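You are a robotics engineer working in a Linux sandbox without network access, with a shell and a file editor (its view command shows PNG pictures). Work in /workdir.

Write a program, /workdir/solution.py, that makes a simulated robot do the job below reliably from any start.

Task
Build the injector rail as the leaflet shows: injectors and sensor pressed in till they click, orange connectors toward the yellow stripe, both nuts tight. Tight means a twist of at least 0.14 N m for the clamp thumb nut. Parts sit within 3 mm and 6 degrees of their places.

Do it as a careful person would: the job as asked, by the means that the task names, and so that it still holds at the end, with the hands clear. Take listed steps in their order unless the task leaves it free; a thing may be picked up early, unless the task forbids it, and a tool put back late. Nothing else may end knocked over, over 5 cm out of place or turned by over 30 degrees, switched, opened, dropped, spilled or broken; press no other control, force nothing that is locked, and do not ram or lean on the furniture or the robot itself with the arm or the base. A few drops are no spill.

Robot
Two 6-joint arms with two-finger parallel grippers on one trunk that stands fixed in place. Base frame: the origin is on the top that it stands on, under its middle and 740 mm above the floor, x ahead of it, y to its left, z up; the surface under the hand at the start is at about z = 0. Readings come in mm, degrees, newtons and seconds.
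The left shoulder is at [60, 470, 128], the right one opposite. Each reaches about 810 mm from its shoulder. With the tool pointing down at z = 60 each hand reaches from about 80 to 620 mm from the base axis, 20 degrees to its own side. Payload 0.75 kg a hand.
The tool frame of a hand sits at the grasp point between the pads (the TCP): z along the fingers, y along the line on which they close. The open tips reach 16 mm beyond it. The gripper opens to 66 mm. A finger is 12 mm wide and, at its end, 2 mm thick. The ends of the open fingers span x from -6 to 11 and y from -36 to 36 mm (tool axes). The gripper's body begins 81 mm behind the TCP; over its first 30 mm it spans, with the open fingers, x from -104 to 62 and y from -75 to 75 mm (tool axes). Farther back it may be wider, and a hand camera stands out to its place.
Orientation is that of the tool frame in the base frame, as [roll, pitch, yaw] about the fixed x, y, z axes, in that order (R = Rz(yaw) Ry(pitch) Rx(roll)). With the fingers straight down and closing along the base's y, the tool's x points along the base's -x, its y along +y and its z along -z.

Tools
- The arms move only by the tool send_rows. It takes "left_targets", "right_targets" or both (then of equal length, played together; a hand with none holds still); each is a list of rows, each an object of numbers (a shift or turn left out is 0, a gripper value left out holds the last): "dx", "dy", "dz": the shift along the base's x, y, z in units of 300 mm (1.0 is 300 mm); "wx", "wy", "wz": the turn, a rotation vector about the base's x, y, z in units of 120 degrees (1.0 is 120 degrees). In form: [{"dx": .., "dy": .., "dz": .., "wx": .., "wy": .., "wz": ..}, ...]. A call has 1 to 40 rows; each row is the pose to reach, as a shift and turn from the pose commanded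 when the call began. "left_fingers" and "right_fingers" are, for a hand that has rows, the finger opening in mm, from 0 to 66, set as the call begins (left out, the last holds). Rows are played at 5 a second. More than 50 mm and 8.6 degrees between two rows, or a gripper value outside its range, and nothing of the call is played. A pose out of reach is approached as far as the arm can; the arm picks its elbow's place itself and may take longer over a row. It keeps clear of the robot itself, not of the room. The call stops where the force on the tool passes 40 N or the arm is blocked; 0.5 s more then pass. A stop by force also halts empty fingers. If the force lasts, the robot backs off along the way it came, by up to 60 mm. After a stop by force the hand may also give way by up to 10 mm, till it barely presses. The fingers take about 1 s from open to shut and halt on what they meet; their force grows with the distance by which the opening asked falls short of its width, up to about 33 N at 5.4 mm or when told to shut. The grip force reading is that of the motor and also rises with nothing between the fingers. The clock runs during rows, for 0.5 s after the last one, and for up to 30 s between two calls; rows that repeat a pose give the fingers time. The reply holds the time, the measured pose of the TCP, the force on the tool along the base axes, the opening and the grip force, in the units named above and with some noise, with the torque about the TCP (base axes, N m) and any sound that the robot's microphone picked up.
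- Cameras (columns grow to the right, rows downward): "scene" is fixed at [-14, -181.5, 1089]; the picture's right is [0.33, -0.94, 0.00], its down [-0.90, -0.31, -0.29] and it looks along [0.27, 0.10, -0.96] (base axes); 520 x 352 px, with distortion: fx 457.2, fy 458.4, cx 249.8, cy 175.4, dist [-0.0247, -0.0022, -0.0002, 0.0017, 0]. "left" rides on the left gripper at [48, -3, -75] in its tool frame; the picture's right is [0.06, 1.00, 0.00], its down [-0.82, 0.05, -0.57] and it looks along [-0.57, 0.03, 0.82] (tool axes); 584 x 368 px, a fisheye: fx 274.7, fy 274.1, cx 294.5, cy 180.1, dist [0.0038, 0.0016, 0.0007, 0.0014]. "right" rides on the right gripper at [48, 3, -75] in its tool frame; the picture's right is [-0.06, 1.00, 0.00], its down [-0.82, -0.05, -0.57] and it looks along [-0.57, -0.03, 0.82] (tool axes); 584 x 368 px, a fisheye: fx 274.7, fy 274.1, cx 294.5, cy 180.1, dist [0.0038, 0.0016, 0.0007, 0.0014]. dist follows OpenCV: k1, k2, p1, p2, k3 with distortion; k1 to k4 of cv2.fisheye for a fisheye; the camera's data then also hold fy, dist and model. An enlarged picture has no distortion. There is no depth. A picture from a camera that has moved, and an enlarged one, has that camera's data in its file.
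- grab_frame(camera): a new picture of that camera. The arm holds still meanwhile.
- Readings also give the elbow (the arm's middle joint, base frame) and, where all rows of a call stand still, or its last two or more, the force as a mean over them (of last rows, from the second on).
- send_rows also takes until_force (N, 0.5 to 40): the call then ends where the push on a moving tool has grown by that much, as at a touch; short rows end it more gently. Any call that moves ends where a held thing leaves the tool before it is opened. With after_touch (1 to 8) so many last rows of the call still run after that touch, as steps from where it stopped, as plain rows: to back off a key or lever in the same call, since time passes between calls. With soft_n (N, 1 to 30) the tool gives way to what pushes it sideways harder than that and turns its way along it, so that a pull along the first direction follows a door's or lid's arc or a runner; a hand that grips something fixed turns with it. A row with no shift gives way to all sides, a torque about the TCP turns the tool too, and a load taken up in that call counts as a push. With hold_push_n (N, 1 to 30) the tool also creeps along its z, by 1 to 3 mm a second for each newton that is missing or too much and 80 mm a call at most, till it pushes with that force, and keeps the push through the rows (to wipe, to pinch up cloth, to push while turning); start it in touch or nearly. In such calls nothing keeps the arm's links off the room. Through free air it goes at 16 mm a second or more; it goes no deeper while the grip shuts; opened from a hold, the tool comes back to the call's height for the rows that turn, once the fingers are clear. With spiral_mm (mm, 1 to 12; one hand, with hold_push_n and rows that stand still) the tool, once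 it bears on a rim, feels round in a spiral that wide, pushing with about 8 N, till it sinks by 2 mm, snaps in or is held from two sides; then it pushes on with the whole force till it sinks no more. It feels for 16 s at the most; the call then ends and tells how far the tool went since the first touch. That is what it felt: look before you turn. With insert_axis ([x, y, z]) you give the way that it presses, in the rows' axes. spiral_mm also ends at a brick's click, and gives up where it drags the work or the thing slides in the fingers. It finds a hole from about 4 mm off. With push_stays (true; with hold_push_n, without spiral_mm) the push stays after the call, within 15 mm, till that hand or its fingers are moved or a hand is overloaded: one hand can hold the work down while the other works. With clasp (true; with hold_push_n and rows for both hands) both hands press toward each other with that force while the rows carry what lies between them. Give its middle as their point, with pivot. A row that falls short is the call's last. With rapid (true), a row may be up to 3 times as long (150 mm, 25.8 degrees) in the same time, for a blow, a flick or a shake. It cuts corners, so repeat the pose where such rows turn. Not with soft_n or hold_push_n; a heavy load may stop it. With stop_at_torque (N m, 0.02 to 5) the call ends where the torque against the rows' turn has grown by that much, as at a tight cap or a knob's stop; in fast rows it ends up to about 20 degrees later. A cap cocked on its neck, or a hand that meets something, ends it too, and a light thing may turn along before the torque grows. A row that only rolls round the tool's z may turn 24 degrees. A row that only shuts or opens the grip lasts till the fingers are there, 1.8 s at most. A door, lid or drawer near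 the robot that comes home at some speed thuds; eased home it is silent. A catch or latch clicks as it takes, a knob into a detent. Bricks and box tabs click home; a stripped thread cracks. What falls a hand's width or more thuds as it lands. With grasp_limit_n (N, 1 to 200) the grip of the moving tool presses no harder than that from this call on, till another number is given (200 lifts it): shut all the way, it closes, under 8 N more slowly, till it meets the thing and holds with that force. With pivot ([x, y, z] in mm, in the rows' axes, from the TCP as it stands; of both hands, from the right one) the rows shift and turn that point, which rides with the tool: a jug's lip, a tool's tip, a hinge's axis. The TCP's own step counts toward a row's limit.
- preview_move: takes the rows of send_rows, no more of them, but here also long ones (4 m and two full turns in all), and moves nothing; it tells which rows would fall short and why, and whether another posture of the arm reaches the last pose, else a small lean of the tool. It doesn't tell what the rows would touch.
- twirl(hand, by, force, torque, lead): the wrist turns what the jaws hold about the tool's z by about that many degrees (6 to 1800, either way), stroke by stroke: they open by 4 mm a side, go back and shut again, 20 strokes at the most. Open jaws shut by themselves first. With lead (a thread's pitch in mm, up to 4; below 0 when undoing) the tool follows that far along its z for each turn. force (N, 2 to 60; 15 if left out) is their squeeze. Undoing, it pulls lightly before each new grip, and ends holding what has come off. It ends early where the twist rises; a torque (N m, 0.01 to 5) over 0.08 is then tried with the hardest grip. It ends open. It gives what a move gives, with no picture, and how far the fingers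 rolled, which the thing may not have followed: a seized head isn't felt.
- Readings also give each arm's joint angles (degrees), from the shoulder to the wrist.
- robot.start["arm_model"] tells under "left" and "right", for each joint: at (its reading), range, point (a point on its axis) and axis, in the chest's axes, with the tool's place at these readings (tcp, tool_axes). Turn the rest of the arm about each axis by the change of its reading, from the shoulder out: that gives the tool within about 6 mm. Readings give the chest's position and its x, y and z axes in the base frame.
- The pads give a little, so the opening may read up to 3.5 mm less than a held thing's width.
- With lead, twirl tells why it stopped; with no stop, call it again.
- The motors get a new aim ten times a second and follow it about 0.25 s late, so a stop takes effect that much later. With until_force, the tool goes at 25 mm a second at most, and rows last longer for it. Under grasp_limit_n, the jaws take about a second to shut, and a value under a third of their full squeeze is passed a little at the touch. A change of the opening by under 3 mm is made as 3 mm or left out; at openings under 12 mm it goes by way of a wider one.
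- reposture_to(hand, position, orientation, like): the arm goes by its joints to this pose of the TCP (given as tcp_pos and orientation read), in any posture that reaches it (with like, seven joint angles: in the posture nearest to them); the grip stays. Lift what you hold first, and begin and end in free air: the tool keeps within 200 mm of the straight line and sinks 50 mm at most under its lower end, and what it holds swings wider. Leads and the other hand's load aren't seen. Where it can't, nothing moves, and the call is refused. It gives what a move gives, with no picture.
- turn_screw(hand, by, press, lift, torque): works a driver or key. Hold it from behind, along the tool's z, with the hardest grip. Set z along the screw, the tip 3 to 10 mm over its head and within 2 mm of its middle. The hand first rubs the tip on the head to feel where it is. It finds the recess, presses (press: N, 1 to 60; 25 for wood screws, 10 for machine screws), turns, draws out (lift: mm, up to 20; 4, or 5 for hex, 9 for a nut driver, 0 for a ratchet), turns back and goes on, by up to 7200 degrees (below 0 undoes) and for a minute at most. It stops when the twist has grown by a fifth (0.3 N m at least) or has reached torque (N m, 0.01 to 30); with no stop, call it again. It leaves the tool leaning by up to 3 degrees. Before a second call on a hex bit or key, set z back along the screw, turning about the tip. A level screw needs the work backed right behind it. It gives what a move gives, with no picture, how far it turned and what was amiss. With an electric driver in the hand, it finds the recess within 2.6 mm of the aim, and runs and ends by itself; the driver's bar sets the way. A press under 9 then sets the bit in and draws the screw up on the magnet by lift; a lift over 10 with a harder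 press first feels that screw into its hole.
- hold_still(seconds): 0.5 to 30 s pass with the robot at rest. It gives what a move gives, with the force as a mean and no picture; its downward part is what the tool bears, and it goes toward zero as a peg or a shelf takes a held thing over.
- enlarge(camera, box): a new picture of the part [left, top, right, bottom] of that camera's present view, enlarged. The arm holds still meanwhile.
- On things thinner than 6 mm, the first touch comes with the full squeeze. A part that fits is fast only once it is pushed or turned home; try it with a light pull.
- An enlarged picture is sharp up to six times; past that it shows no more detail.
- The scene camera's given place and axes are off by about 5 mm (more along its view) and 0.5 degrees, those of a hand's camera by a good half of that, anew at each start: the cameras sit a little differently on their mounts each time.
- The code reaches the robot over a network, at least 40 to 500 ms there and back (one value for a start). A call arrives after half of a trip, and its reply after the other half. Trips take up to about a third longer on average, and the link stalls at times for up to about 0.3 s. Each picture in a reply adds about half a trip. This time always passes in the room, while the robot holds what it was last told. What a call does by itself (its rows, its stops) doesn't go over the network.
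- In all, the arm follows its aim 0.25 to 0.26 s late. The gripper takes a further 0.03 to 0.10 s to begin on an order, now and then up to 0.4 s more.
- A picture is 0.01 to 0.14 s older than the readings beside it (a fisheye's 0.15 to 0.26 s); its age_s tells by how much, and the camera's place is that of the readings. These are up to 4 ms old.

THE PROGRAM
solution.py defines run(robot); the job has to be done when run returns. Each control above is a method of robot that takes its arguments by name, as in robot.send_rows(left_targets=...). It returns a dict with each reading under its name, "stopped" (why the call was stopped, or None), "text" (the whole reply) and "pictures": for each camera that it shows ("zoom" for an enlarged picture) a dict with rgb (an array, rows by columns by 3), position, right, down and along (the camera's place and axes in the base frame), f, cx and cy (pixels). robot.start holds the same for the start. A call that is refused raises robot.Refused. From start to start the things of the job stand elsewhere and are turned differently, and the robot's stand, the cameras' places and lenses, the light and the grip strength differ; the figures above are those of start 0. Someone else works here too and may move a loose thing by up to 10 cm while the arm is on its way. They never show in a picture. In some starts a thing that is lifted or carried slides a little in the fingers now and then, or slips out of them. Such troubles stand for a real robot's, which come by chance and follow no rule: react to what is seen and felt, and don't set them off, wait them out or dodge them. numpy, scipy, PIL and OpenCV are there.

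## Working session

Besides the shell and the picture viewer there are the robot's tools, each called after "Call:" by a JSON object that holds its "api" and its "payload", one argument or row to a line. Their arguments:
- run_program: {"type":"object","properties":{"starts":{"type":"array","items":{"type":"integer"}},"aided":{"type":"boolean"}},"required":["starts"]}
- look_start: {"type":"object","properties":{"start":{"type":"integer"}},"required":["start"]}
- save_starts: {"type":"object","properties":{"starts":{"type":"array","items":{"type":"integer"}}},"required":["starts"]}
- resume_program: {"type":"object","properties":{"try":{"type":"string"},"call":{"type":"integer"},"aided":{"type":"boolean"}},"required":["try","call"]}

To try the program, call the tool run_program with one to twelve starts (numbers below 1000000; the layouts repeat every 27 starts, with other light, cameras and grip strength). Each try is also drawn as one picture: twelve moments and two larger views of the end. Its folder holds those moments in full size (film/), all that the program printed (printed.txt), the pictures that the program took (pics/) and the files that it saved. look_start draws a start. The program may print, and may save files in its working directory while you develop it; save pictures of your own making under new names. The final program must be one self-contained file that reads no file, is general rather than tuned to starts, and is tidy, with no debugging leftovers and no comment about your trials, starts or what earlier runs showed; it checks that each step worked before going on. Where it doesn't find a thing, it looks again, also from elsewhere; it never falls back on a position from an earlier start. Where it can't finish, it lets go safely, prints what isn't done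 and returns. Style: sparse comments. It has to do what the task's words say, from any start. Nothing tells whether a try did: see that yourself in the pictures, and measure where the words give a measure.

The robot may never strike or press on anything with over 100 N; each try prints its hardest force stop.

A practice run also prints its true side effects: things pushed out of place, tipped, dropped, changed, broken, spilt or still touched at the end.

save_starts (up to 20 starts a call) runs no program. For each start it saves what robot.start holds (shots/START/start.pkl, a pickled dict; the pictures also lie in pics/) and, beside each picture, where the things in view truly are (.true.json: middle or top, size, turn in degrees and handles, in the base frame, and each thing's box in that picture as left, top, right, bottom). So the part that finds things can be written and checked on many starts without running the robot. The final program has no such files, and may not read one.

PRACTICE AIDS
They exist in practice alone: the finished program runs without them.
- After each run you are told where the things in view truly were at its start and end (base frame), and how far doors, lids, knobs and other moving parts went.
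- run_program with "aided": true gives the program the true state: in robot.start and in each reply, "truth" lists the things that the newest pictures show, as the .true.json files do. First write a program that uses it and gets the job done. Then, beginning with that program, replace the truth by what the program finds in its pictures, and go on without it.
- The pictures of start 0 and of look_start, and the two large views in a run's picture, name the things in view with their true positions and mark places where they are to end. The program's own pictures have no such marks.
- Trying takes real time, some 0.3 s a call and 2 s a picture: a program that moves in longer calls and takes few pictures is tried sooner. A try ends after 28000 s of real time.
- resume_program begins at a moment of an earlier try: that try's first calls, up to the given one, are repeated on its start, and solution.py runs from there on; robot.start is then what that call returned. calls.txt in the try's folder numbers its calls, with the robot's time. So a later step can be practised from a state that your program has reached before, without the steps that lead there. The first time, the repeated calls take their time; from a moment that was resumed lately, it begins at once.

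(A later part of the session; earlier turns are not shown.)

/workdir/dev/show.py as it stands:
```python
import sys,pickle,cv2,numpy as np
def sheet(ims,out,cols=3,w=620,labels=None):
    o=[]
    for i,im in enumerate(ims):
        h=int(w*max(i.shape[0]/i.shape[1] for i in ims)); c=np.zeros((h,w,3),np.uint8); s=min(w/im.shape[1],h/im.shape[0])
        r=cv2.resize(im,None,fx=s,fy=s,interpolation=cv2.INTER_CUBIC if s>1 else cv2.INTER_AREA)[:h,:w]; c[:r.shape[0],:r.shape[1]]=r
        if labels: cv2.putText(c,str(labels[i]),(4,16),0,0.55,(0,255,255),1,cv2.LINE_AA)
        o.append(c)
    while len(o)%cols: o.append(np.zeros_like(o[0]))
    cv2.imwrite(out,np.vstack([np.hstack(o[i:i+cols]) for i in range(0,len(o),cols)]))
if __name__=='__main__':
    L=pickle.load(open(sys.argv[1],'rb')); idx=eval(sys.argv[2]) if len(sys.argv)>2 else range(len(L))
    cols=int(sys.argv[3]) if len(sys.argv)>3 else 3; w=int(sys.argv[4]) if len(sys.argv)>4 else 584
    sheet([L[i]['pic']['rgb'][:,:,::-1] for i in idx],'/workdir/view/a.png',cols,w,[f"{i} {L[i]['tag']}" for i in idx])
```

```bash
cd /workdir; sed -n 300,570p src/i_job.py; cat dev/devkit.py dev/x7.py dev/build.sh
```

```text
        if thing:
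            arm, _ = self.overhand(thing, [thing.T], 13, 26)
        else:
            arm, thing, seat = self.fetch('seal', RAIL_TOP)
            rail = self.align(arm, shift(0, 0, -1) @ seat, 3.5, .45)
            self.lower(arm, rail, SEAT['seal'])
            self.state(arm, 'down', rail @ seat @ inv(arm.hold), arm.hold[:3, 3]) #dev
            self.let_go(arm)
            self.put(thing, shift(0, 0, SEAT['seal'] - RAIL_TOP) @ seat)
        seat = shift(min(PORTS, key=lambda x: abs(x - thing.seat[0, 3])), 0, SEAT['seal'])
        found, _ = self.examine(arm, thing, cocked(seat), (1.5, 1.5, 1.2, 10, 10, .1), 2.5, first=True)
        self.put(thing, found)
        log('SEAL', difference(found, seat, thing.centre), tr(arm, 'seal', thing.middle)) #dev
        if not sits(found):
            raise Trouble('the seal does not sit in its port')
        self.mount(thing, seat)

    def stand(self, kind):
        """Puts an injector or the sensor loosely into its port."""
        mouth = MOUTH[kind]
        arm, thing, seat = self.fetch(kind, mouth)
        for across, along in PECKS:
            side = (seat @ inv(arm.hold))[:3, 1]
            rail = self.align(arm, shift(*(across * np.cross(side, Z) + along * side - Z)) @ seat, 4, .5)
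            left = self.lower(arm, rail, mouth - 6)
            self.state(arm, 'dipped', rail @ seat @ inv(arm.hold), arm.hold[:3, 3]) #dev
            if left < 2:
                break
            arm.line(shift(0, 0, 8) @ arm.tool)
        else:
            raise Trouble('the %s does not enter its port' % kind)
        arm.line(rail @ shift(0, 0, SEAT[kind] + 5 - mouth) @ seat @ inv(arm.hold), 3, learn=0)
        self.state(arm, 'down', rail @ seat @ inv(arm.hold), arm.hold[:3, 3]) #dev
        self.let_go(arm, -25 * arm.tool[:3, 2])
        self.put(thing, shift(0, 0, LOOSE[kind] - mouth) @ seat)
        log('STOOD', tr(arm, thing.kind, thing.middle)) #dev
        return thing

    def press_in(self, kind):
        """Stands an injector or the sensor in its port, turns the connector to the stripe, and presses till it clicks."""
        thing, keyed = self.standing(kind) or self.stand(kind), kind == 'injector'
        height, width = (65, 22) if keyed else (40, 24)
        spread = (1.2, 1.2, 2, 2, 2, 8 if keyed else .1)
        x = thing.seat[0, 3]
        seat = shift(x, 0, SEAT[kind]) @ spin(Z * 180)
        arm, G = self.overhand(thing, [thing.T] + [self.rail.T @ seat] * keyed, height, width)
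        guesses = [shift(0, 0, up) @ thing.seat @ spin(Z * a) for up in (0, 8) for a in (0, -30, 30)[:1 + 2 * keyed]]
        stood, rail = self.examine(arm, thing, guesses, spread, 4, first=not thing.clicked)
        log('   stands', stood[:3, 3], stood[:3, 2], heading(stood[:3, 0])) #dev
        top = apply(stood, Z * height)
        T = rail @ shift(*top - Z * height) @ spin(Z * heading(stood[:3, 0])) @ G
        arm.heard = ''
        arm.line(T, 5)
        arm.settle(T, across=.5)
        arm.grip(0, 200, 5)
        self.state(arm, 'gripped', T) #dev
        if not arm.gripping:
            raise Trouble('missed the ' + kind)
        upright_there = rail @ shift(x, 0, stood[2, 3]) @ spin(Z * heading(stood[:3, 0])) @ G
        if norm(top[:2] - (x, 0)) > 1.5 or stood[2, 3] > seat[2, 3] + 5:
            arm.settle(upright_there, across=.6, tries=4)
            arm.push(5)
            self.state(arm, 'righted', upright_there) #dev
        if keyed:
            arm.roll(arm.q[5] + arm.solve(rail @ seat @ G)[5] - arm.solve(T)[5], 12)
            self.put(thing, shift(0, 0, 2) @ seat)
            for _ in range(4):
                stood, _ = self.examine(arm, thing, [thing.seat @ spin(Z * a) for a in (0, -20, 20)], spread)
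                askew = wrap(heading(stood[:3, 0]) - 180)
                log('   askew %.1f' % askew, tr(arm, thing.kind, thing.middle)) #dev
                if abs(askew) < 1.5:
                    break
                arm.roll(arm.q[5] + askew)
        T = arm.tool
        with suppress(Stopped):
            for force in (8, 14, 20, 25, 29, 33, 37, 41, 45, 49):
                if not thing.clicked and 'snap' not in arm.heard:
                    arm.push(force)
                    self.state(arm, 'push %d' % force, T) #dev
        thing.clicked |= 'snap' in arm.heard
        arm.push(0)
        arm.grip(width, rows=3)
        arm.line(shift(0, 0, 28) @ T)
        stood, _ = self.examine(arm, thing, [seat, shift(0, 0, 8) @ seat], spread, 4)
        log('PRESSED', arm.heard, stood[:3, 3], stood[:3, 2], heading(stood[:3, 0]), tr(arm, thing.kind, thing.middle), tr(arm, 'rail', thing.middle)) #dev
        if not thing.clicked:
            raise Trouble('the %s did not click' % kind)
        if keyed and abs(wrap(heading(stood[:3, 0]) - 180)) > 4:
            raise Trouble('the connector does not face the stripe')
        self.mount(thing, seat)

    def set_bar(self):
        arm, thing, seat = self.fetch('bar', STUD_TOP, 180)
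        for across, along in PECKS:
            # The bar hides the rail below it, so the rail is sighted from either side.
            self.bring(arm, shift(0, 32, 14) @ seat)
            fit = self.sight_rail(arm, seat[:3, 3], size=400)
            arm.line(self.rail.T @ shift(0, -32, 14) @ seat @ inv(arm.hold))
            rail = self.sight_rail(arm, seat[:3, 3], guess=fit.T, spread=fit.spread, size=400).T
            T = self.poise(arm, rail, shift(along, across, 0) @ seat, 3)
            arm.line(shift(0, 0, 6) @ T)
            self.check_hold(arm)
            T = self.poise(arm, rail, shift(along, across, 0) @ seat, 3)
            arm.settle(T, arm.hold[:3, 3], .4, 1, .3)
            self.state(arm, 'poised', T, arm.hold[:3, 3]) #dev
            if self.lower(arm, rail, STUD_TOP - 6) < 2:
                break
            arm.line(shift(0, 0, 14) @ arm.tool)
        else:
            raise Trouble('the bar does not go over the studs')
        arm.line(shift(0, 0, SHOULDER + 2 - (inv(rail) @ arm.tool @ arm.hold)[2, 3]) @ arm.tool, 3, learn=0)
        self.state(arm, 'down', rail @ seat @ inv(arm.hold), arm.hold[:3, 3]) #dev
        self.let_go(arm, 40 * Z)
        self.put(thing, shift(0, 0, SHOULDER - STUD_TOP) @ seat)
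        return arm, thing, rail

    def put_bar(self):
        thing = self.standing('bar')
        if thing:
            arm, _ = self.overhand(thing, [thing.T], 25, 33)
            rail = self.sight_rail(arm, thing.seat[:3, 3], size=400).T
        else:
            arm, thing, rail = self.set_bar()
        seat, T = thing.seat, rail @ thing.seat
        picture = arm.look(apply(T, thing.centre), 400)
        fit = Fit(thing.shape, T, picture, [(fingers(arm.opening), arm.tool)], 4, spread_along(rail, (1, 1, 5, .5, 3, .5)), thing.centre)
        self.show(arm, 'set bar', thing.shape, picture, fit, T) #dev
        log('BAR', tr(arm, 'bar', thing.middle)) #dev
        thing.T, thing.seat = fit.T, None
        if fit.score < .5:
            self.lose(thing)
        if fit.score < .5 or abs(difference(fit.T, T, thing.centre)[2]) > 3.5:
            raise Trouble('the bar does not lie on the shoulders of the studs')
        self.mount(thing, seat)

    def start_nut(self):
        """Sets a nut on its stud and turns it, till a light pull shows that the thread has caught."""
        arm, thing, seat = self.fetch('nut', STUD_TOP)
        arm.grip(0, 200, 3)
        q = arm.solve(self.rail.T @ seat @ inv(arm.hold))
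        low, high = self.sweep(arm, q, arm.opening, thing)
        seat = seat @ spin(Z * (q[5] - np.clip(high - 200, low, q[5])))
        for across, along in PECKS:
            rail = self.align(arm, shift(across, along, 0) @ seat, 3, .4)
            tip = arm.hold[:3, 3]
            arm.dip(7, tip)
            self.state(arm, 'dipped', rail @ seat @ inv(arm.hold), tip) #dev
            arm.push(6, tip)
            self.state(arm, 'pushed', rail @ seat @ inv(arm.hold), tip) #dev
            log('      ', tr(arm, 'nut', (rail @ seat)[:3, 3])) #dev
            arm.roll(min(high, arm.q[5] + 200), 8, stop_at_torque=.15)
            self.state(arm, 'turned', rail @ seat @ inv(arm.hold), tip) #dev
            log('      ', tr(arm, 'nut', (rail @ seat)[:3, 3])) #dev
            before = arm.tool[2, 3]
            arm.dip(-4.5, tip)
            log('   rise %.1f' % (arm.tool[2, 3] - before), arm.force, tr(arm, 'nut', (rail @ seat)[:3, 3]), tr(arm, 'rail', thing.middle)) #dev
            if arm.tool[2, 3] < before + 2.2:
                self.let_go(arm)
                self.put(thing, shift(seat[0, 3], 0, LOOSE['nut']))
                return thing
            arm.line(shift(0, 0, 10) @ arm.tool)
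        raise Trouble('the nut does not catch on the stud')

    def screw_on(self):
        """Runs a nut down in strokes of the wrist, each centred on it anew, and tightens it."""
        thing = self.standing('nut') or self.start_nut()
        arm, G = self.overhand(thing, [thing.T], 3.5, 31)
        found, rail = self.examine(arm, thing, [thing.seat], (2, 2, .5, .3, .3, .1), 4, first=True)
        log('  nut at', found[:3, 3]) #dev
        low, high = self.sweep(arm, arm.solve(thing.T @ G), 31, thing)
        place = apply(rail, thing.seat[:3, 3])

        def seen():
            return self.measure(arm, thing, [pose(None, place)], shift(*place - apply(rail, thing.seat[:3, 3])) @ rail, (2, 2, .01, .3, .3, .1), 5)[:3, 3]

        def centre(point):
            arm.settle(pose(downward(heading(arm.tool[:3, 0]) + 180), point + G[:3, 3]), across=.35, along=1, tilt=.7)

        # Seen from two sides, the nut shows how far the camera is off the wrist's axis.
        arm.roll(min(high, low + 180))
        centre(place)
        before, axes = seen(), arm.tool[:2, :2]
        arm.roll(low)
        friction = np.median([arm.roll(arm.q[5] + 3) and arm.torque[2] for _ in range(5)])
        bias = np.linalg.solve(axes - arm.tool[:2, :2] + .05 * np.eye(2), (before - seen())[:2]).clip(-2.5, 2.5)
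        log('  sweep', low, high, 'friction', friction, 'bias', bias) #dev
        turns, twists = 0, []
        while turns < 10 and len(twists) < 5 and not (twists and max(twists) > .25 - .02 * len(twists)):
            place[:2] = seen()[:2] - arm.tool[:2, :2] @ bias
            centre(place)
            self.state(arm, 'centred %.1f' % turns, pose(None, place + G[:3, 3])) #dev
            start = arm.q[5]
            arm.grip(0, 200, 5)
            if not arm.roll(high, 8, stop_at_torque=.1):
                twists += self.tighten(arm, high, friction)
            self.state(arm, 'turned', pose(None, place + G[:3, 3])) #dev
            turns += (arm.q[5] - start) / 360
            sunk = min((arm.q[5] - start) / 360, thing.seat[2, 3] - SEAT['nut'])
            self.put(thing, shift(0, 0, -sunk) @ thing.seat)
            place[2] -= sunk
            arm.grip(31, rows=3)
            arm.roll(low)
        arm.line(shift(0, 0, 25) @ arm.tool)
        log('NUT', turns, twists, tr(arm, 'nut', thing.middle), tr(arm, 'rail', thing.middle)) #dev
        if max(twists + [0]) < .17:
            raise Trouble('the nut does not come tight')
        self.mount(thing, shift(thing.seat[0, 3], 0, SEAT['nut']))

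    def tighten(self, arm, limit, friction):
        """Turns on in small steps till the twist is enough or the fingers slip; gives the twist reached, if it had begun to rise."""
        readings, most = [0], 0
        for _ in range(22):
            if arm.q[5] > limit - 3:
                break
            arm.roll(arm.q[5] + 3)
            readings.append(arm.torque[2] - friction)
            twist = np.mean(readings[-2:])
            most = max(most, twist)
            if twist > .25 or twist < most - .08:
                break
        log('  twist', np.array(readings)) #dev
        return [most] * bool(most > .1)

    def undone(self):
        return [kind for kind in PLACES for _ in self.vacant(kind)]

    def advance(self):
        """Looks the rail over and does the first step of the leaflet that is still open."""
        if not self.surveyed:
            return self.get_bearings()
        arm = self.find_rail()
        self.review(arm)
        kind = self.undone()[0]
        log('=====', kind, len(self.vacant(kind))) #dev
        if kind == 'injector':
            if kind in self.last_seen:
                return self.search(kind, self.last_seen.pop(kind))
            self.check_seals(arm)
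            while self.vacant('seal'):
                log('  SEAL IN DOUBT') #dev
                self.put_seal()
        {'seal': self.put_seal, 'bar': self.put_bar, 'nut': self.screw_on}.get(kind, partial(self.press_in, kind))()

    def work(self):
        """Goes on till all is fitted, looking again after each mishap; gives up when they keep coming."""
        mishaps = 0
        while self.undone():
            try:
                if self.shaken:
                    self.recover()
                self.advance()
                self.shaken = 0
                save(self) #dev
            except (Trouble, np.linalg.LinAlgError, self.robot.Refused) as trouble:
                log('TROUBLE', repr(trouble)) #dev
                if max(a.reply['time_s'] for a in self.arms) > TIME_CAP: raise RuntimeError('time cap') #dev
                self.shaken, mishaps = self.shaken + 1, mishaps + 1
                if self.shaken > 10 or mishaps > 50:
                    raise

    def withdraw(self):
        for move in [self.recover] + [partial(self.park, arm) for arm in sorted(self.arms, key=lambda arm: arm.parked)]:
            with suppress(Trouble, self.robot.Refused):
                move()


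# ---- development aids
import pickle as _pk, os as _os, time as _time
np.set_printoptions(precision=2, suppress=True, linewidth=200)
TIME_CAP = 2900
_F = open('out.txt', 'w', buffering=1); _N = [0]; _os.makedirs('dbg', exist_ok=True)
def log(*a): print(*a, file=_F)
def dump(tag, picture, items=(), screens=()):
    im = np.ascontiguousarray(picture.rgb[:, :, ::-1]); eye = inv(picture.pose)
    for (shape, T), col in zip(items, [(0, 255, 255), (255, 255, 0), (255, 0, 255), (0, 255, 0)] * 9):
        for x, y in outline(shape, eye @ T, picture, [(s, eye @ S) for s, S in screens])[1]:
            cv2.circle(im, (int(x * 16), int(y * 16)), 10, col, -1, cv2.LINE_AA, 4)
    _N[0] += 1; name = f'dbg/{_N[0]:03d}_{tag.replace(" ", "_")}'
    cv2.imwrite(name + '.jpg', im, [1, 92])
    _pk.dump(dict(data=picture.data, pose=picture.pose, items=[T for _, T in items], screens=screens and [S for _, S in screens]), open(name + '.pkl', 'wb'))
    return _N[0]
def truth_things(truth):
    out = []
    for t in truth:
        c, yaw, n = np.array(t['centre']), t['yaw'], t['name']; flat = pose(turn(Z * yaw), c * [1, 1, 0])
        if n == 'injector rail body': out.append(Thing('rail', flat @ shift(-12.5, 0, 0)))
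        elif n == 'injector seal': out.append(Thing('seal', flat))
        elif n == 'clamp bar': out.append(Thing('bar', flat))
        elif n == 'clamp thumb nut': out.append(Thing('nut', flat))
        elif n == 'injector block': out.append(Thing('long block', flat))
        elif n == 'sensor block': out.append(Thing('square block', flat))
        elif n == 'leaflet': out.append(Thing('leaflet', flat @ shift(0, -96.5, 0)))
        elif n == 'gas injector': out.append(Thing('injector', flat @ shift(0, 0, 11) @ spin(-Z * 90) @ spin(Y * 90) @ spin(-Z * 10) @ shift(0, -7, -39)))
        elif n == 'pressure sensor': out.append(Thing('sensor', flat @ shift(0, 0, 10.4) @ spin(Y * 90) @ shift(0, 0, -23)))
    return out
NAMES = {'seal': 'injector seal', 'injector': 'gas injector', 'sensor': 'pressure sensor', 'bar': 'clamp bar', 'nut': 'clamp thumb nut', 'rail': 'injector rail body'}
def tr(arm, kind, p):
    if 'truth' not in arm.robot.start: return ''
    c = [t for t in arm.robot.grab_frame(camera=arm.side).get('truth', []) if t['name'] == NAMES[kind]]
    if not c: return None
    t = min(c, key=lambda t: norm(np.array(t['centre'][:2]) - p[:2])); return t['centre'], t['yaw'], t.get('tilt')
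def says(arm): return ' | '.join(l for l in arm.reply['text'].split('\n') if not l.startswith(('left', 'right', 'chest', 'time_s')))
def save(J, name=None):
    name = name or 'step%02d' % len(J.fitted)
    _pk.dump((J.cal.x, J.cal.P, J.fitted, [(t.kind, t.T, t.seat) for t in J.things], [(a.aim, a.lag, a.parked, a.hold, a.held and J.things.index(a.held), a.taken_at) for a in J.arms]), open(name + '.pkl', 'wb'))
    log('SAVED', name, max(a.reply['time_s'] for a in J.arms), 'cpu %.0f' % _time.process_time())
def restore(J, path):
    x, P, J.fitted, things, arms = _pk.load(open(path, 'rb')); J.things = []
    for k, T, seat in things:
        t = Thing(k, T); J.things.append(t); t.seat = seat
    J.rail = J.of('rail')[0]; J.cal = Calibration(J.arms, J.rail); J.cal.x, J.cal.P = x, P; J.cal.publish(); J.reshape(); J.surveyed = True
    if not J.of('wall'): J.things += [Thing('wall', shift(780, 0, 0)), Thing('wall', spin(Z * 90))]; J.place_wall()
    J.arms[0].wall = J.of('wall')[1].T[1, 3]
    for a, (aim, lag, parked, hold, held, at) in zip(J.arms, arms): a.aim, a.lag, a.parked, a.hold, a.held, a.doubt, a.taken_at = aim, lag, parked, hold, held and J.things[held], 0, at
    return J
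def resumed(robot, path):
    s = dict(robot.hold_still(seconds=.5)); s['pictures'] = {}
    for c in ('left', 'right'):
        r = robot.grab_frame(camera=c); s['pictures'][c] = r['pictures'][c]
    if 'truth' in r: s['truth'] = r['truth']
    robot.start = s
    return restore(Job(robot), path)
def go_through(J):
    try:
        J.work(); log('DONE')
    except Exception:
        import traceback; log(traceback.format_exc())
    J.withdraw()
def run(robot):
    go_through(Job(robot))
#!/bin/bash
# build.sh EXPERIMENT : sources + aids + experiment -> solution.py
cd /workdir; cat src/[a-z]_*.py dev/devkit.py $1 > solution.py; python3 -m py_compile solution.py
```

```bash
cd /workdir; cat dev/s.py dev/sh.py dev/lib.py dev/seals.py; ls runs | tail -15; ls runs/057_start6 | head -20; grep -n "TROUBLE\|=====\|IN DOUBT\|ADOPTED" runs/057_start6/out.txt | head -60
```

```text
#!/usr/bin/env python3
# summary of the last N runs
import sys, glob, re, os
runs = sorted(glob.glob('/workdir/runs/*'))
n = int(sys.argv[1]) if len(sys.argv) > 1 else 1
for r in runs[-n:]:
    p = r + '/out.txt'
    if not os.path.exists(p): print(r, 'no out'); continue
    L = open(p).read().split('\n'); step = ''
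    print('#####', os.path.basename(r), [l for l in L if l.startswith('SAVED')][-1:], 'DONE' if 'DONE' in L else 'NOT DONE', 'relays', sum(' relay ' in l for l in L))
    for i, l in enumerate(L):
        if l.startswith('====='): step = l[6:]
        if re.search('TROUBLE|STOP(?! .*torque)|GONE|RAIL MOVED|Error|^NUT|replan', l): print('  ', i + 1, step, '|', l.strip()[:200])
import sys,glob,cv2,os
from show import sheet
run=sys.argv[1]; run=sorted(glob.glob('/workdir/runs/*'))[-1] if run=='last' else sorted(glob.glob(f'/workdir/runs/*{run}*'))[-1]
fs=sorted(glob.glob(run+'/dbg/*.jpg')); a=sys.argv[2]
if a[0].isdigit() or a[0] in '[r-':
    idx=list(eval(a)); fs=[f for i in idx for f in fs if int(os.path.basename(f).split('_')[0])==(i if i>0 else len(fs)+1+i)]
else: fs=[f for f in fs if a in os.path.basename(f)]
cols=int(sys.argv[3]) if len(sys.argv)>3 else 4; w=int(sys.argv[4]) if len(sys.argv)>4 else 400
sheet([cv2.imread(f) for f in fs],'/workdir/view/a.png',cols,w,[os.path.basename(f)[:-4] for f in fs]); print(run,len(fs))
import glob, pickle, json, os, sys
exec(compile(''.join(open(f).read() for f in sorted(glob.glob('/workdir/src/[a-z]_*.py'))), 'src', 'exec'))
np.set_printoptions(precision=2, suppress=True, linewidth=200)
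def log(*a): pass
def dump(*a): return 0
from show import sheet
def survey(path):
    d = pickle.load(open(path, 'rb')); ps = []
    for p in d['pictures']:
        P = Picture(p['data']); P.pose = p['pose']; P.tag = p['tag']; ps.append(P)
    truth = []
    for t in [t for ts in d['truth'] for t in ts]:
        if not any(u['name'] == t['name'] and norm(np.subtract(u['centre'], t['centre'])) < 5 for u in truth): truth.append(t)
    return ps, truth, d['rail']
def crop(P, p, size, out=240):
    c = apply(inv(P.pose), p); u = P.project(c)[0]; h = size / 2 * P.f / norm(c)
    M = np.array([[out / 2 / h, 0, out / 2 - u[0] * out / 2 / h], [0, out / 2 / h, out / 2 - u[1] * out / 2 / h]])
    return cv2.warpAffine(P.rgb[:, :, ::-1], M, (out, out), flags=cv2.INTER_CUBIC)
import types, time
def job(run, step=None):
    run = sorted(glob.glob(f'/workdir/runs/{run}'))[-1]; s = int(run.split('start')[1].split('_')[0]) % 27
    J = Job(types.SimpleNamespace(start=pickle.load(open(f'/workdir/shots/{s}/start.pkl', 'rb'))))
    path = sorted(glob.glob(run + '/step*.pkl'))[-1] if step is None else run + '/step%02d.pkl' % step
    x, P, J.fitted, things, arms = pickle.load(open(path, 'rb')); J.things = J.of('wall')
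    for k, T, seat in things:
        if k == 'wall': continue
        t = Thing(k, T); J.things.append(t); t.seat = seat
    J.rail = J.of('rail')[0]; J.cal = Calibration(J.arms, J.rail); J.cal.x, J.cal.P = x, P; J.cal.publish(); J.reshape(); J.surveyed = True; J.place_wall()
    return J
def picture(run, n):
    d = pickle.load(open(glob.glob(f'/workdir/runs/{run}/dbg/{n:03d}_*.pkl')[0], 'rb')); P = Picture(d['data']); P.pose = d['pose']; return P, d
import glob,re,sys,numpy as np
for r in sorted(glob.glob(f'/workdir/runs/{sys.argv[1]}*')):
    L=open(r+'/out.txt').read().split('\n'); cur=None
    for i,l in enumerate(L):
        if l.startswith('plan'):
            cur=None
            if l.startswith('plan seal'):
                v=[np.array(x.split(),float) for x in re.findall(r'\[([^\]]*)\]',l)]
                cur=dict(i=i+1,mode=l.split()[2][:3]+l.split()[3][0],lean=round(np.degrees(np.arccos(-v[5][2]))),low=[],ids=[],hold=[])
        if cur is None: continue
        m=re.search(r'#\d+ seal (\S+) \d+ \[([^\]]*)\]',l)
        if m: cur['ids'].append(m.group(2).split()[2])
        m=re.search(r'gripped \[([^\]]*)\].*open (\S+) (\S+)',l)
        if m: cur['grip']=(m.group(1).split()[2],m.group(2),m.group(3))
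        m=re.search(r'firm (\S+) slid (\S+) \[([^\]]*)\]',l)
        if m: w=m.group(3).split(); cur['hold'].append('%s/%s(%.1f %.1f)'%(m.group(1)[1:],m.group(2)[1:],float(w[0]),float(w[2])))
        m=re.search(r'lower (\S+) .*F \[([^\]]*)\]',l)
        if m: cur['low'].append(m.group(1)+'/'+m.group(2).split()[2])
        if l.startswith(('SEAL','TROUBLE')) or ' laid ' in l or 'GONE' in l or 'replan' in l:
            if l.startswith('SEAL'): w=np.array(re.search(r'\[([^\]]*)\]',l).group(1).split(),float); res='off %.1f dz %.1f tilt %.0f'%(np.hypot(*w[:2]),w[2],np.hypot(*w[3:5]))+' T'+l.split(',')[-1]
            else: res=l.strip()[-38:] if 'TROUBLE' in l else l.split()[0 if 'laid' not in l else 1]
            if 'GONE' not in l and 'replan' not in l: print(r[-2:],cur['i'],cur['mode'],cur['lean'],'z',cur['ids'][:1],'g',*cur.get('grip',''),*cur['hold'],'low',*cur['low'],'|',res)
            cur=None
056_start20
056_start5
056_start7
057_start12
057_start14
057_start16
057_start18
057_start21
057_start23
057_start25
057_start26
057_start4
057_start5
057_start6
057_start7
calls.txt
dbg
film
film.png
out.txt
pics
printed.txt
solution.py
step00.pkl
step01.pkl
step02.pkl
step03.pkl
step04.pkl
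step05.pkl
82:===== seal 4
111:===== seal 3
138:===== seal 2
164:===== seal 1
190:===== injector 4
235:===== injector 3
239:  SEAL IN DOUBT
242:TROUBLE Missing('the seal is not where it was put')
245:===== seal 1
259:TROUBLE Trouble('the seal is not in the fingers')
262:===== seal 1
280:TROUBLE Trouble('the seal is not in the fingers')
283:===== seal 1
298:TROUBLE Stopped('the right arm was stopped: stopped in row 3 (right hand): the held thing left the tool; the commanded pose is now the measured one')
301:===== seal 1
319:TROUBLE Stopped('the right arm was stopped: stopped in row 1 (right hand): the held thing left the tool; the commanded pose is now the measured one')
322:===== seal 1
340:TROUBLE Stopped('the right arm was stopped: stopped in row 3 (right hand): the held thing left the tool; the commanded pose is now the measured one')
342:===== seal 1
353:TROUBLE Stopped('the right arm was stopped: stopped in row 3 (right hand): the held thing left the tool; the commanded pose is now the measured one')
356:===== seal 1
372:TROUBLE Stopped('the right arm was stopped: stopped in row 6 (right hand): the force on the tool passed its limit at 40 N (the readings are from after the stop); the commanded pose is now the measured one')
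374:===== seal 1
390:TROUBLE Stopped('the right arm was stopped: stopped in row 3 (right hand): the held thing left the tool; the commanded pose is now the measured one')
393:===== seal 1
408:TROUBLE Stopped('the right arm was stopped: stopped in row 6 (right hand): the held thing left the tool; the commanded pose is now the measured one')
410:===== seal 1
421:TROUBLE Stopped('the right arm was stopped: stopped in row 2 (right hand): the force on the tool passed its limit at 40 N (the readings are from after the stop); the commanded pose is now the measured one')
```

```bash
cd /workdir; sed -n 185,300p runs/057_start6/out.txt | cut -c1-230
```

```text
  #94 rail 0.82 176 [-0.23  0.01  0.49 -0.06  0.   -0.03] yellow 1.0 red 1.0 lit green 0.6 green 0.4 lit 0.9
  #95 set seal 1.00 141 [-0.15 -0.23 -1.23 -0.85  0.71 -0.  ] green 1.0 lit green 1.0
SEAL [-0.33  0.14 -1.2   0.5   0.99  0.  ] ([265.0, -163.0, 35.0], 156.0, 0)
SAVED step04 424.6 cpu 35
  #96 whole rail 0.84 329 [ 0.29  0.16 -1.09  0.77 -0.67  0.19] yellow 1.0 red 0.9 lit green 0.6 green 0.6 lit 1.0
===== injector 4
  #97 set seal 0.74 51 [-0.81 -0.22  0.   -0.    0.    0.  ] green 0.9 lit green 0.6
  #98 set seal 0.96 55 [-0.56  0.11 -0.03  0.01  0.01  0.  ] green 1.0 lit green 0.9
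  #99 set seal 0.94 57 [-0.76  0.23 -0.04  0.01  0.01 -0.  ] green 1.0 lit green 0.9
  #100 set seal 0.98 55 [-0.6  -0.35 -0.06 -0.03  0.01 -0.  ] green 1.0 lit green 1.0
plan injector direct right 1.2 [239.63  73.45  10.05] [ 69.17  31.47  86.19   7.96  44.73 -18.33] [ 0.04  0.32 -0.95] -> [ 239.7  -280.11   40.52] [ -2.8   -2.21 148.14  70.36  81.12  31.96] [-0.18  0.92 -0.34]
     flat 0.57 propped 0.96 [ 0.12  1.87 -1.96  0.64  0.53  0.03]
  #101 injector 0.96 169 [-0.04  1.59 -2.39  1.25  0.15 -0.29] black 0.9 orange 1.0 brass 1.0
      touch 0.70 0.06 0.35 [ -3.9 -11.8   5.4]
      touch 1.05 0.07 0.70 [ -3.8 -12.1   8.3]
  LEVEL right injector 0.23634922694772698 seen -2.0 [239.65  75.04   7.9 ]
     flat 0.70 propped 0.96 [ 0.2   1.82 -1.09  0.86 -0.75  0.05]
  #102 injector 0.96 185 [-0.03  0.3  -1.75 -0.04  0.23 -0.02] black 0.9 orange 1.0 brass 1.0
  t465 at [ 0.27  0.59  0.57  0.63 -0.56 -0.08] F [-0.5 -0.6 -1. ] open 26.9 0.1 
  t467 gripped [ 0.08  0.69  0.67  0.63 -0.56  0.01] F [ 0.5 -0.6 -0.3] open 7.7 24.0 
     firm 0.96 slid 0.96 [-0.03  0.07  0.02 -0.   -0.08 -0.02]
  #103 hold 0.96 57 [-0.05  0.01  0.04  0.01 -0.    0.01] black 1.0 brass 0.9
  #104 rail 0.79 108 [-0.32  0.32  0.05  0.02  0.02 -0.21] yellow 1.0 red 0.8 lit green 0.5 green 0.8 lit 1.0
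     firm 1.00 slid 1.00 [ 0.23  0.   -0.37  0.    0.13  0.01]
  #105 hold 1.00 58 [ 0.01 -0.04  0.08 -0.01  0.   -0.  ] black 1.0 brass 1.0
  #106 rail 0.65 195 [-1.34  0.47 -0.38  0.03  0.07 -0.34] yellow 0.8 red 0.7 lit green 0.6 green 0.4 lit 1.0
  t482 align [ 0.09  0.32  9.8  -0.23  0.96  0.06] F [ 0.4  1.  -1.6] open 7.7 23.3 
  #107 rail 0.81 216 [-0.23  0.19 -0.64  0.04  0.06 -0.03] yellow 0.9 red 0.7 lit green 1.0 green 0.8 lit 0.8
  t492 align [-0.05 -0.02  0.12 -0.28  0.34 -0.33] F [ 0.8  0.2 -0.5] open 7.7 23.7 
  t495 lower 0.8  F [ 3.2 -0.5 -0.6] open 7.7 23.8 
  t495 dipped [-0.92  0.52 -5.2   0.14  1.85 -0.75] F [ 3.2 -0.5 -0.6] open 7.7 23.8 
  t498 down [  1.     1.17 -14.81   0.75   0.4   -0.77] F [ -6.3 -12.3  26.4] open 7.7 23.9 
STOOD ([231.0, -279.0, 55.0], -94.0, 0)
  #108 rail 0.68 254 [ 0.74 -0.02 -0.51 -0.11 -0.01  0.26] red 0.9 green 0.4 yellow 0.6 lit green 0.7
  #109 set injector 0.96 200 [ 0.65  0.84 -0.28  0.03  0.03 -5.94] black 0.9 orange 1.0 brass 1.0
   stands [-59.64  -0.52  14.02] [-0. -0.  1.] 9.064684535196072
  t523 gripped [-0.51  0.07  0.42  0.02  0.38 -0.22] F [ 0.5  1.7 -0.1] open 7.7 33.1 
  #110 rail 0.72 351 [ 0.37 -0.54 -0.37  0.02 -0.19  0.09] red 1.0 green 0.3 yellow 1.0 lit green 0.3
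  #111 set injector 0.85 134 [-0.01  0.67 -0.16 -0.06  0.38  0.08] black 0.7 orange 1.0 brass 0.8
   askew 0.1 ([245.0, -281.0, 55.0], 77.0, 0)
  t530 push 8 [-0.11  0.12 -0.49 -0.02 -0.09 -0.  ] F [ 2.8  1.3 11.8] open 7.7 33.2 
  t531 push 14 [-0.22  0.13 -0.47  0.06 -0.21  0.1 ] F [ 1.5  1.8 14.7] open 7.7 32.7 
  t532 push 20 [-0.33  0.13 -0.56  0.23 -0.34  0.2 ] F [ 3.7  2.9 18.7] open 7.7 32.7 
  t534 push 25 [-0.42  0.17 -0.64  0.1  -0.52  0.2 ] F [-0.2 -1.1 20.7] open 7.7 32.6 
  t535 push 29 [-0.32 -0.43 -1.74  0.1  -0.51  0.31] F [ 3.5  2.6 25.8] open 7.7 32.9 heard: snap
  #112 rail 0.67 370 [ 0.37 -0.34 -0.29 -0.   -0.19  0.11] red 0.9 green 0.2 yellow 1.0 lit green 0.3
  #113 set injector 0.94 201 [-0.28  0.2   0.28 -0.09  0.25  0.43] black 0.9 orange 1.0 brass 0.9
PRESSED  snap [-60.05   0.53  12.6 ] [ 0. -0.  1.] -179.56963438919442 ([245.0, -281.0, 53.0], 77.0, 0) ([254.0, -209.0, 45.0], 77.0, 0)
SAVED step05 541.3 cpu 41
  #114 whole rail 0.83 381 [ 0.04 -0.37 -0.61  0.33 -0.12  0.16] yellow 1.0 red 1.0 black 0.8 lit green 0.7 brass 0.8 green 0.2 lit 1.0 orange 0.9
===== injector 3
  #115 set seal 0.37 59 [-0.88  0.6  -0.02 -0.    0.   -0.  ] green 0.0 lit green 0.8
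  #116 set seal 0.94 55 [-0.59 -0.23 -0.04  0.    0.02 -0.  ] green 1.0 lit green 0.9
  #117 set seal 1.00 51 [-0.49 -0.67 -0.07 -0.04  0.01 -0.  ] green 1.0 lit green 1.0
  SEAL IN DOUBT
  #118 rail 0.82 475 [ 0.24  0.18  0.31 -0.15  0.04 -0.15] yellow 1.0 red 1.0 black 1.0 brass 0.9 lit green 0.5 green 0.3 lit 0.8 orange 0.6
  #119 set seal 0.42 171 [-0.06  0.53  1.95 -1.46 12.7  -0.89] green 0.1 lit green 0.8
TROUBLE Missing('the seal is not where it was put')
  #120 whole rail 0.81 347 [ 0.58 -0.2  -3.49  1.89 -0.7   0.39] yellow 1.0 red 0.9 black 0.8 brass 0.9 lit green 0.5 green 0.4 lit 1.0 orange 0.8
  #121 set seal 0.38 69 [ -0.66   1.65   1.63  16.09 -14.93   0.02] green 0.1 lit green 0.8
===== seal 1
     plain 0.32 tumbled 0.45 [-0.34 -0.94 -0.  ]
     flat 0.45 propped 0.72 [-0.21 -0.14 -0.23 -3.33  1.19  4.94]
  #125 seal 0.72 46 [  1.41  -0.04   4.11  83.54  40.23 -63.93] green 0.7
FOUND seal [ 233.7  -236.51   43.3 ] [-0.25 -0.97  0.06]
plan seal relay right 3.6 [ 233.7  -236.51   43.3 ] [ 53.42  -0.19 125.25   0.45  59.06 -21.86] [-0.02 -0.06 -1.  ] -> [ 367.25 -304.76    9.  ] [ 27.29  11.03 117.93   2.09  51.94 146.4 ] [-0.  0. -1.]
     plain 0.51 tumbled 0.48 [-0.26 -0.97 -0.  ]
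     flat 0.51 propped 0.83 [ 1.26  2.25 -6.27 -0.15  0.03 -1.4 ]
  #126 seal 0.83 116 [ 0.64 -2.55 -2.34  3.21 -0.78  1.9 ] green 1.0 lit green 0.6
     plain 0.54 tumbled 0.49 [-0.28 -0.96 -0.01]
     flat 0.54 propped 0.66 [ 1.16  2.4  -4.4  -1.44  0.27 -1.62]
  #127 seal 0.66 145 [-0.43 -0.97  0.12 -1.18  0.23 -0.14] green 1.0 lit green 0.1
  t600 at [ 0.25 -0.42  0.18 -0.07  0.14 -0.28] F [0.7 0.3 0.5] open 29.0 0.1 
  t603 gripped [-1.66 -0.86 -0.85  0.1   0.42 -0.38] F [-0.4 -2.1 -0.9] open 16.8 13.0 
TROUBLE Trouble('the seal is not in the fingers')
  #128 whole rail 0.86 351 [-2.5  -3.25 -2.68  1.53 -0.64 -1.28] yellow 1.0 red 0.9 black 0.8 brass 0.9 lit green 0.6 green 0.7 lit 0.9 orange 0.9
  #129 set seal 0.42 70 [ -0.48   1.21   1.7   -5.43 -21.3    0.02] green 0.1 lit green 0.9
===== seal 1
     plain 0.19 tumbled 0.48 [-0.28 -0.96 -0.  ]
     flat 0.48 propped 0.41 [-0.5   0.34 -0.13  1.44 -0.46  2.2 ]
     flat 0.48 propped 0.41 [ -0.8    0.49   2.59  -1.34 -13.6   -0.12]
  #131 seal 0.48 81 [  2.1    0.64   4.79  70.46  82.02 -98.67] green 0.7 lit green 0.2
     plain 0.25 tumbled 0.54 [-0.3  -0.96  0.  ]
     flat 0.54 propped 0.66 [-0.07 -0.39 -0.24 -2.73  0.85  1.69]
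  #134 seal 0.66 44 [  -0.22   -1.88    3.76   21.5  -100.75   96.01] green 0.7
FOUND seal [ 230.51 -238.55   43.25] [-0.27 -0.96  0.05]
plan seal relay right 3.6 [ 230.51 -238.55   43.25] [ 53.04  -2.25 127.66   0.74  58.09 158.45] [-0.01 -0.05 -1.  ] -> [ 367.25 -304.76    9.  ] [ 27.89  11.85 116.68   1.98  52.3  -32.92] [-0.  0. -1.]
     plain 0.38 tumbled 0.40 [-0.05 -1.   -0.  ]
     flat 0.38 propped 1.00 [-1.29 -3.14 -6.43  0.37 -0.07 -3.7 ]
  #135 seal 1.00 80 [ 1.58 -0.07 -2.18  3.13 -0.82  1.45] green 1.0
     plain 0.47 tumbled 0.48 [-0.07 -1.   -0.  ]
     flat 0.47 propped 1.00 [-1.34 -2.58 -4.63  1.51 -0.17 -7.52]
  #136 seal 1.00 101 [ 0.12  0.63  0.07  0.91 -0.11 -0.03] green 1.0
  t658 at [-0.2   0.54 -0.69 -0.42  0.36 -0.13] F [ 1.4  1.7 -0.7] open 28.6 0.1 
  t661 gripped [-1.83  1.   -1.32 -0.05  0.58 -0.42] F [-2.9 -0.4 -5.5] open 17.0 14.1 
TROUBLE Trouble('the seal is not in the fingers')
  #137 whole rail 0.86 346 [-1.95 -3.72 -0.23  0.15 -0.16 -1.42] yellow 1.0 red 1.0 black 0.9 brass 0.8 lit green 0.6 green 0.4 lit 1.0 orange 1.0
  #138 set seal 0.45 77 [  0.43  -0.71   1.76 -21.14  -5.49   0.  ] green 0.1 lit green 1.0
===== seal 1
     plain 0.15 tumbled 0.52 [-0.33 -0.95 -0.  ]
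     flat 0.52 propped 0.82 [-0.43  0.13 -0.31 -2.97  1.02  2.21]
  #142 seal 0.82 56 [  1.76  -2.64   3.74  74.12 -46.99  24.93] green 0.8
FOUND seal [ 228.09 -242.23   43.27] [-0.29 -0.96  0.05]
plan seal relay right 5.6 [ 228.09 -242.23   43.27] [ 53.04  -2.82 128.36   0.7   58.25 159.69] [-0.02 -0.05 -1.  ] -> [ 339.5 -325.     9. ] [ 25.56   6.7  124.26   1.98  49.83  24.7 ] [-0.  0. -1.]
     plain 0.35 tumbled 0.32 [-0.05 -1.   -0.  ]
     flat 0.35 propped 1.00 [-1.38 -3.06 -6.3   0.56 -0.12 -2.96]
  #143 seal 1.00 82 [ 1.8   1.27 -2.19  3.55 -1.    1.52] green 1.0
     plain 0.46 tumbled 0.43 [-0.08 -1.   -0.  ]
     flat 0.46 propped 1.00 [-1.4  -2.49 -4.51  1.64 -0.22 -7.6 ]
  #144 seal 1.00 100 [ 0.07  0.38  0.06  0.88 -0.12  0.03] green 1.0
  t710 at [ 0.22  0.2  -0.58 -0.31  0.44 -0.13] F [ 1.2  2.  -0.7] open 29.0 0.1 
  t712 gripped [-1.57  0.37 -0.5  -0.36  0.66  0.07] F [-1.9  0.2  0.7] open 17.0 6.8 
  STOP stopped in row 3 (right hand): the held thing left the tool; the commanded pose is now the measured one [1.7 1.6 1.7] [-0.18, 0.14, 0.07]
TROUBLE Stopped('the right arm was stopped: stopped in row 3 (right hand): the held thing left the tool; the commanded pose is now the measured one')
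  #145 whole rail 0.83 346 [-1.98 -3.74 -0.12  0.14 -0.05 -0.9 ] yellow 1.0 red 1.0 black 0.9 brass 0.8 lit green 0.5 green 0.3 lit 0.9 orange 1.0
  #146 set seal 0.45 76 [-0.4   0.15  1.81  6.15 20.87  0.01] green 0.1 lit green 1.0
```

```bash
cd /workdir; for s in 6 23 25 12; do echo "== $s"; cat runs/057_start$s/printed.txt | cut -c1-600 | head -30; done; head -5 runs/057_start6/calls.txt; awk '$0 ~ / 52[0-9]\./' runs/057_start6/calls.txt | head -20 | cut -c1-250
```

```text
== 6
== 23
== 25
== 12
1 4.7 s send_rows
2 7.9 s send_rows
3 8.1 s grab_frame
4 12.5 s send_rows
5 12.8 s grab_frame
286 520.6 s send_rows
287 522.7 s send_rows
288 526.8 s send_rows
289 527.1 s enlarge
290 527.5 s enlarge
291 528.0 s grab_frame
292 529.7 s send_rows
```

```bash
cd /workdir/dev; python3 sh.py 057_start6 "[106,107,108,109,110,111,112,113,118,119,126,127]" 4 400
```

```text
/workdir/runs/057_start6 12
```

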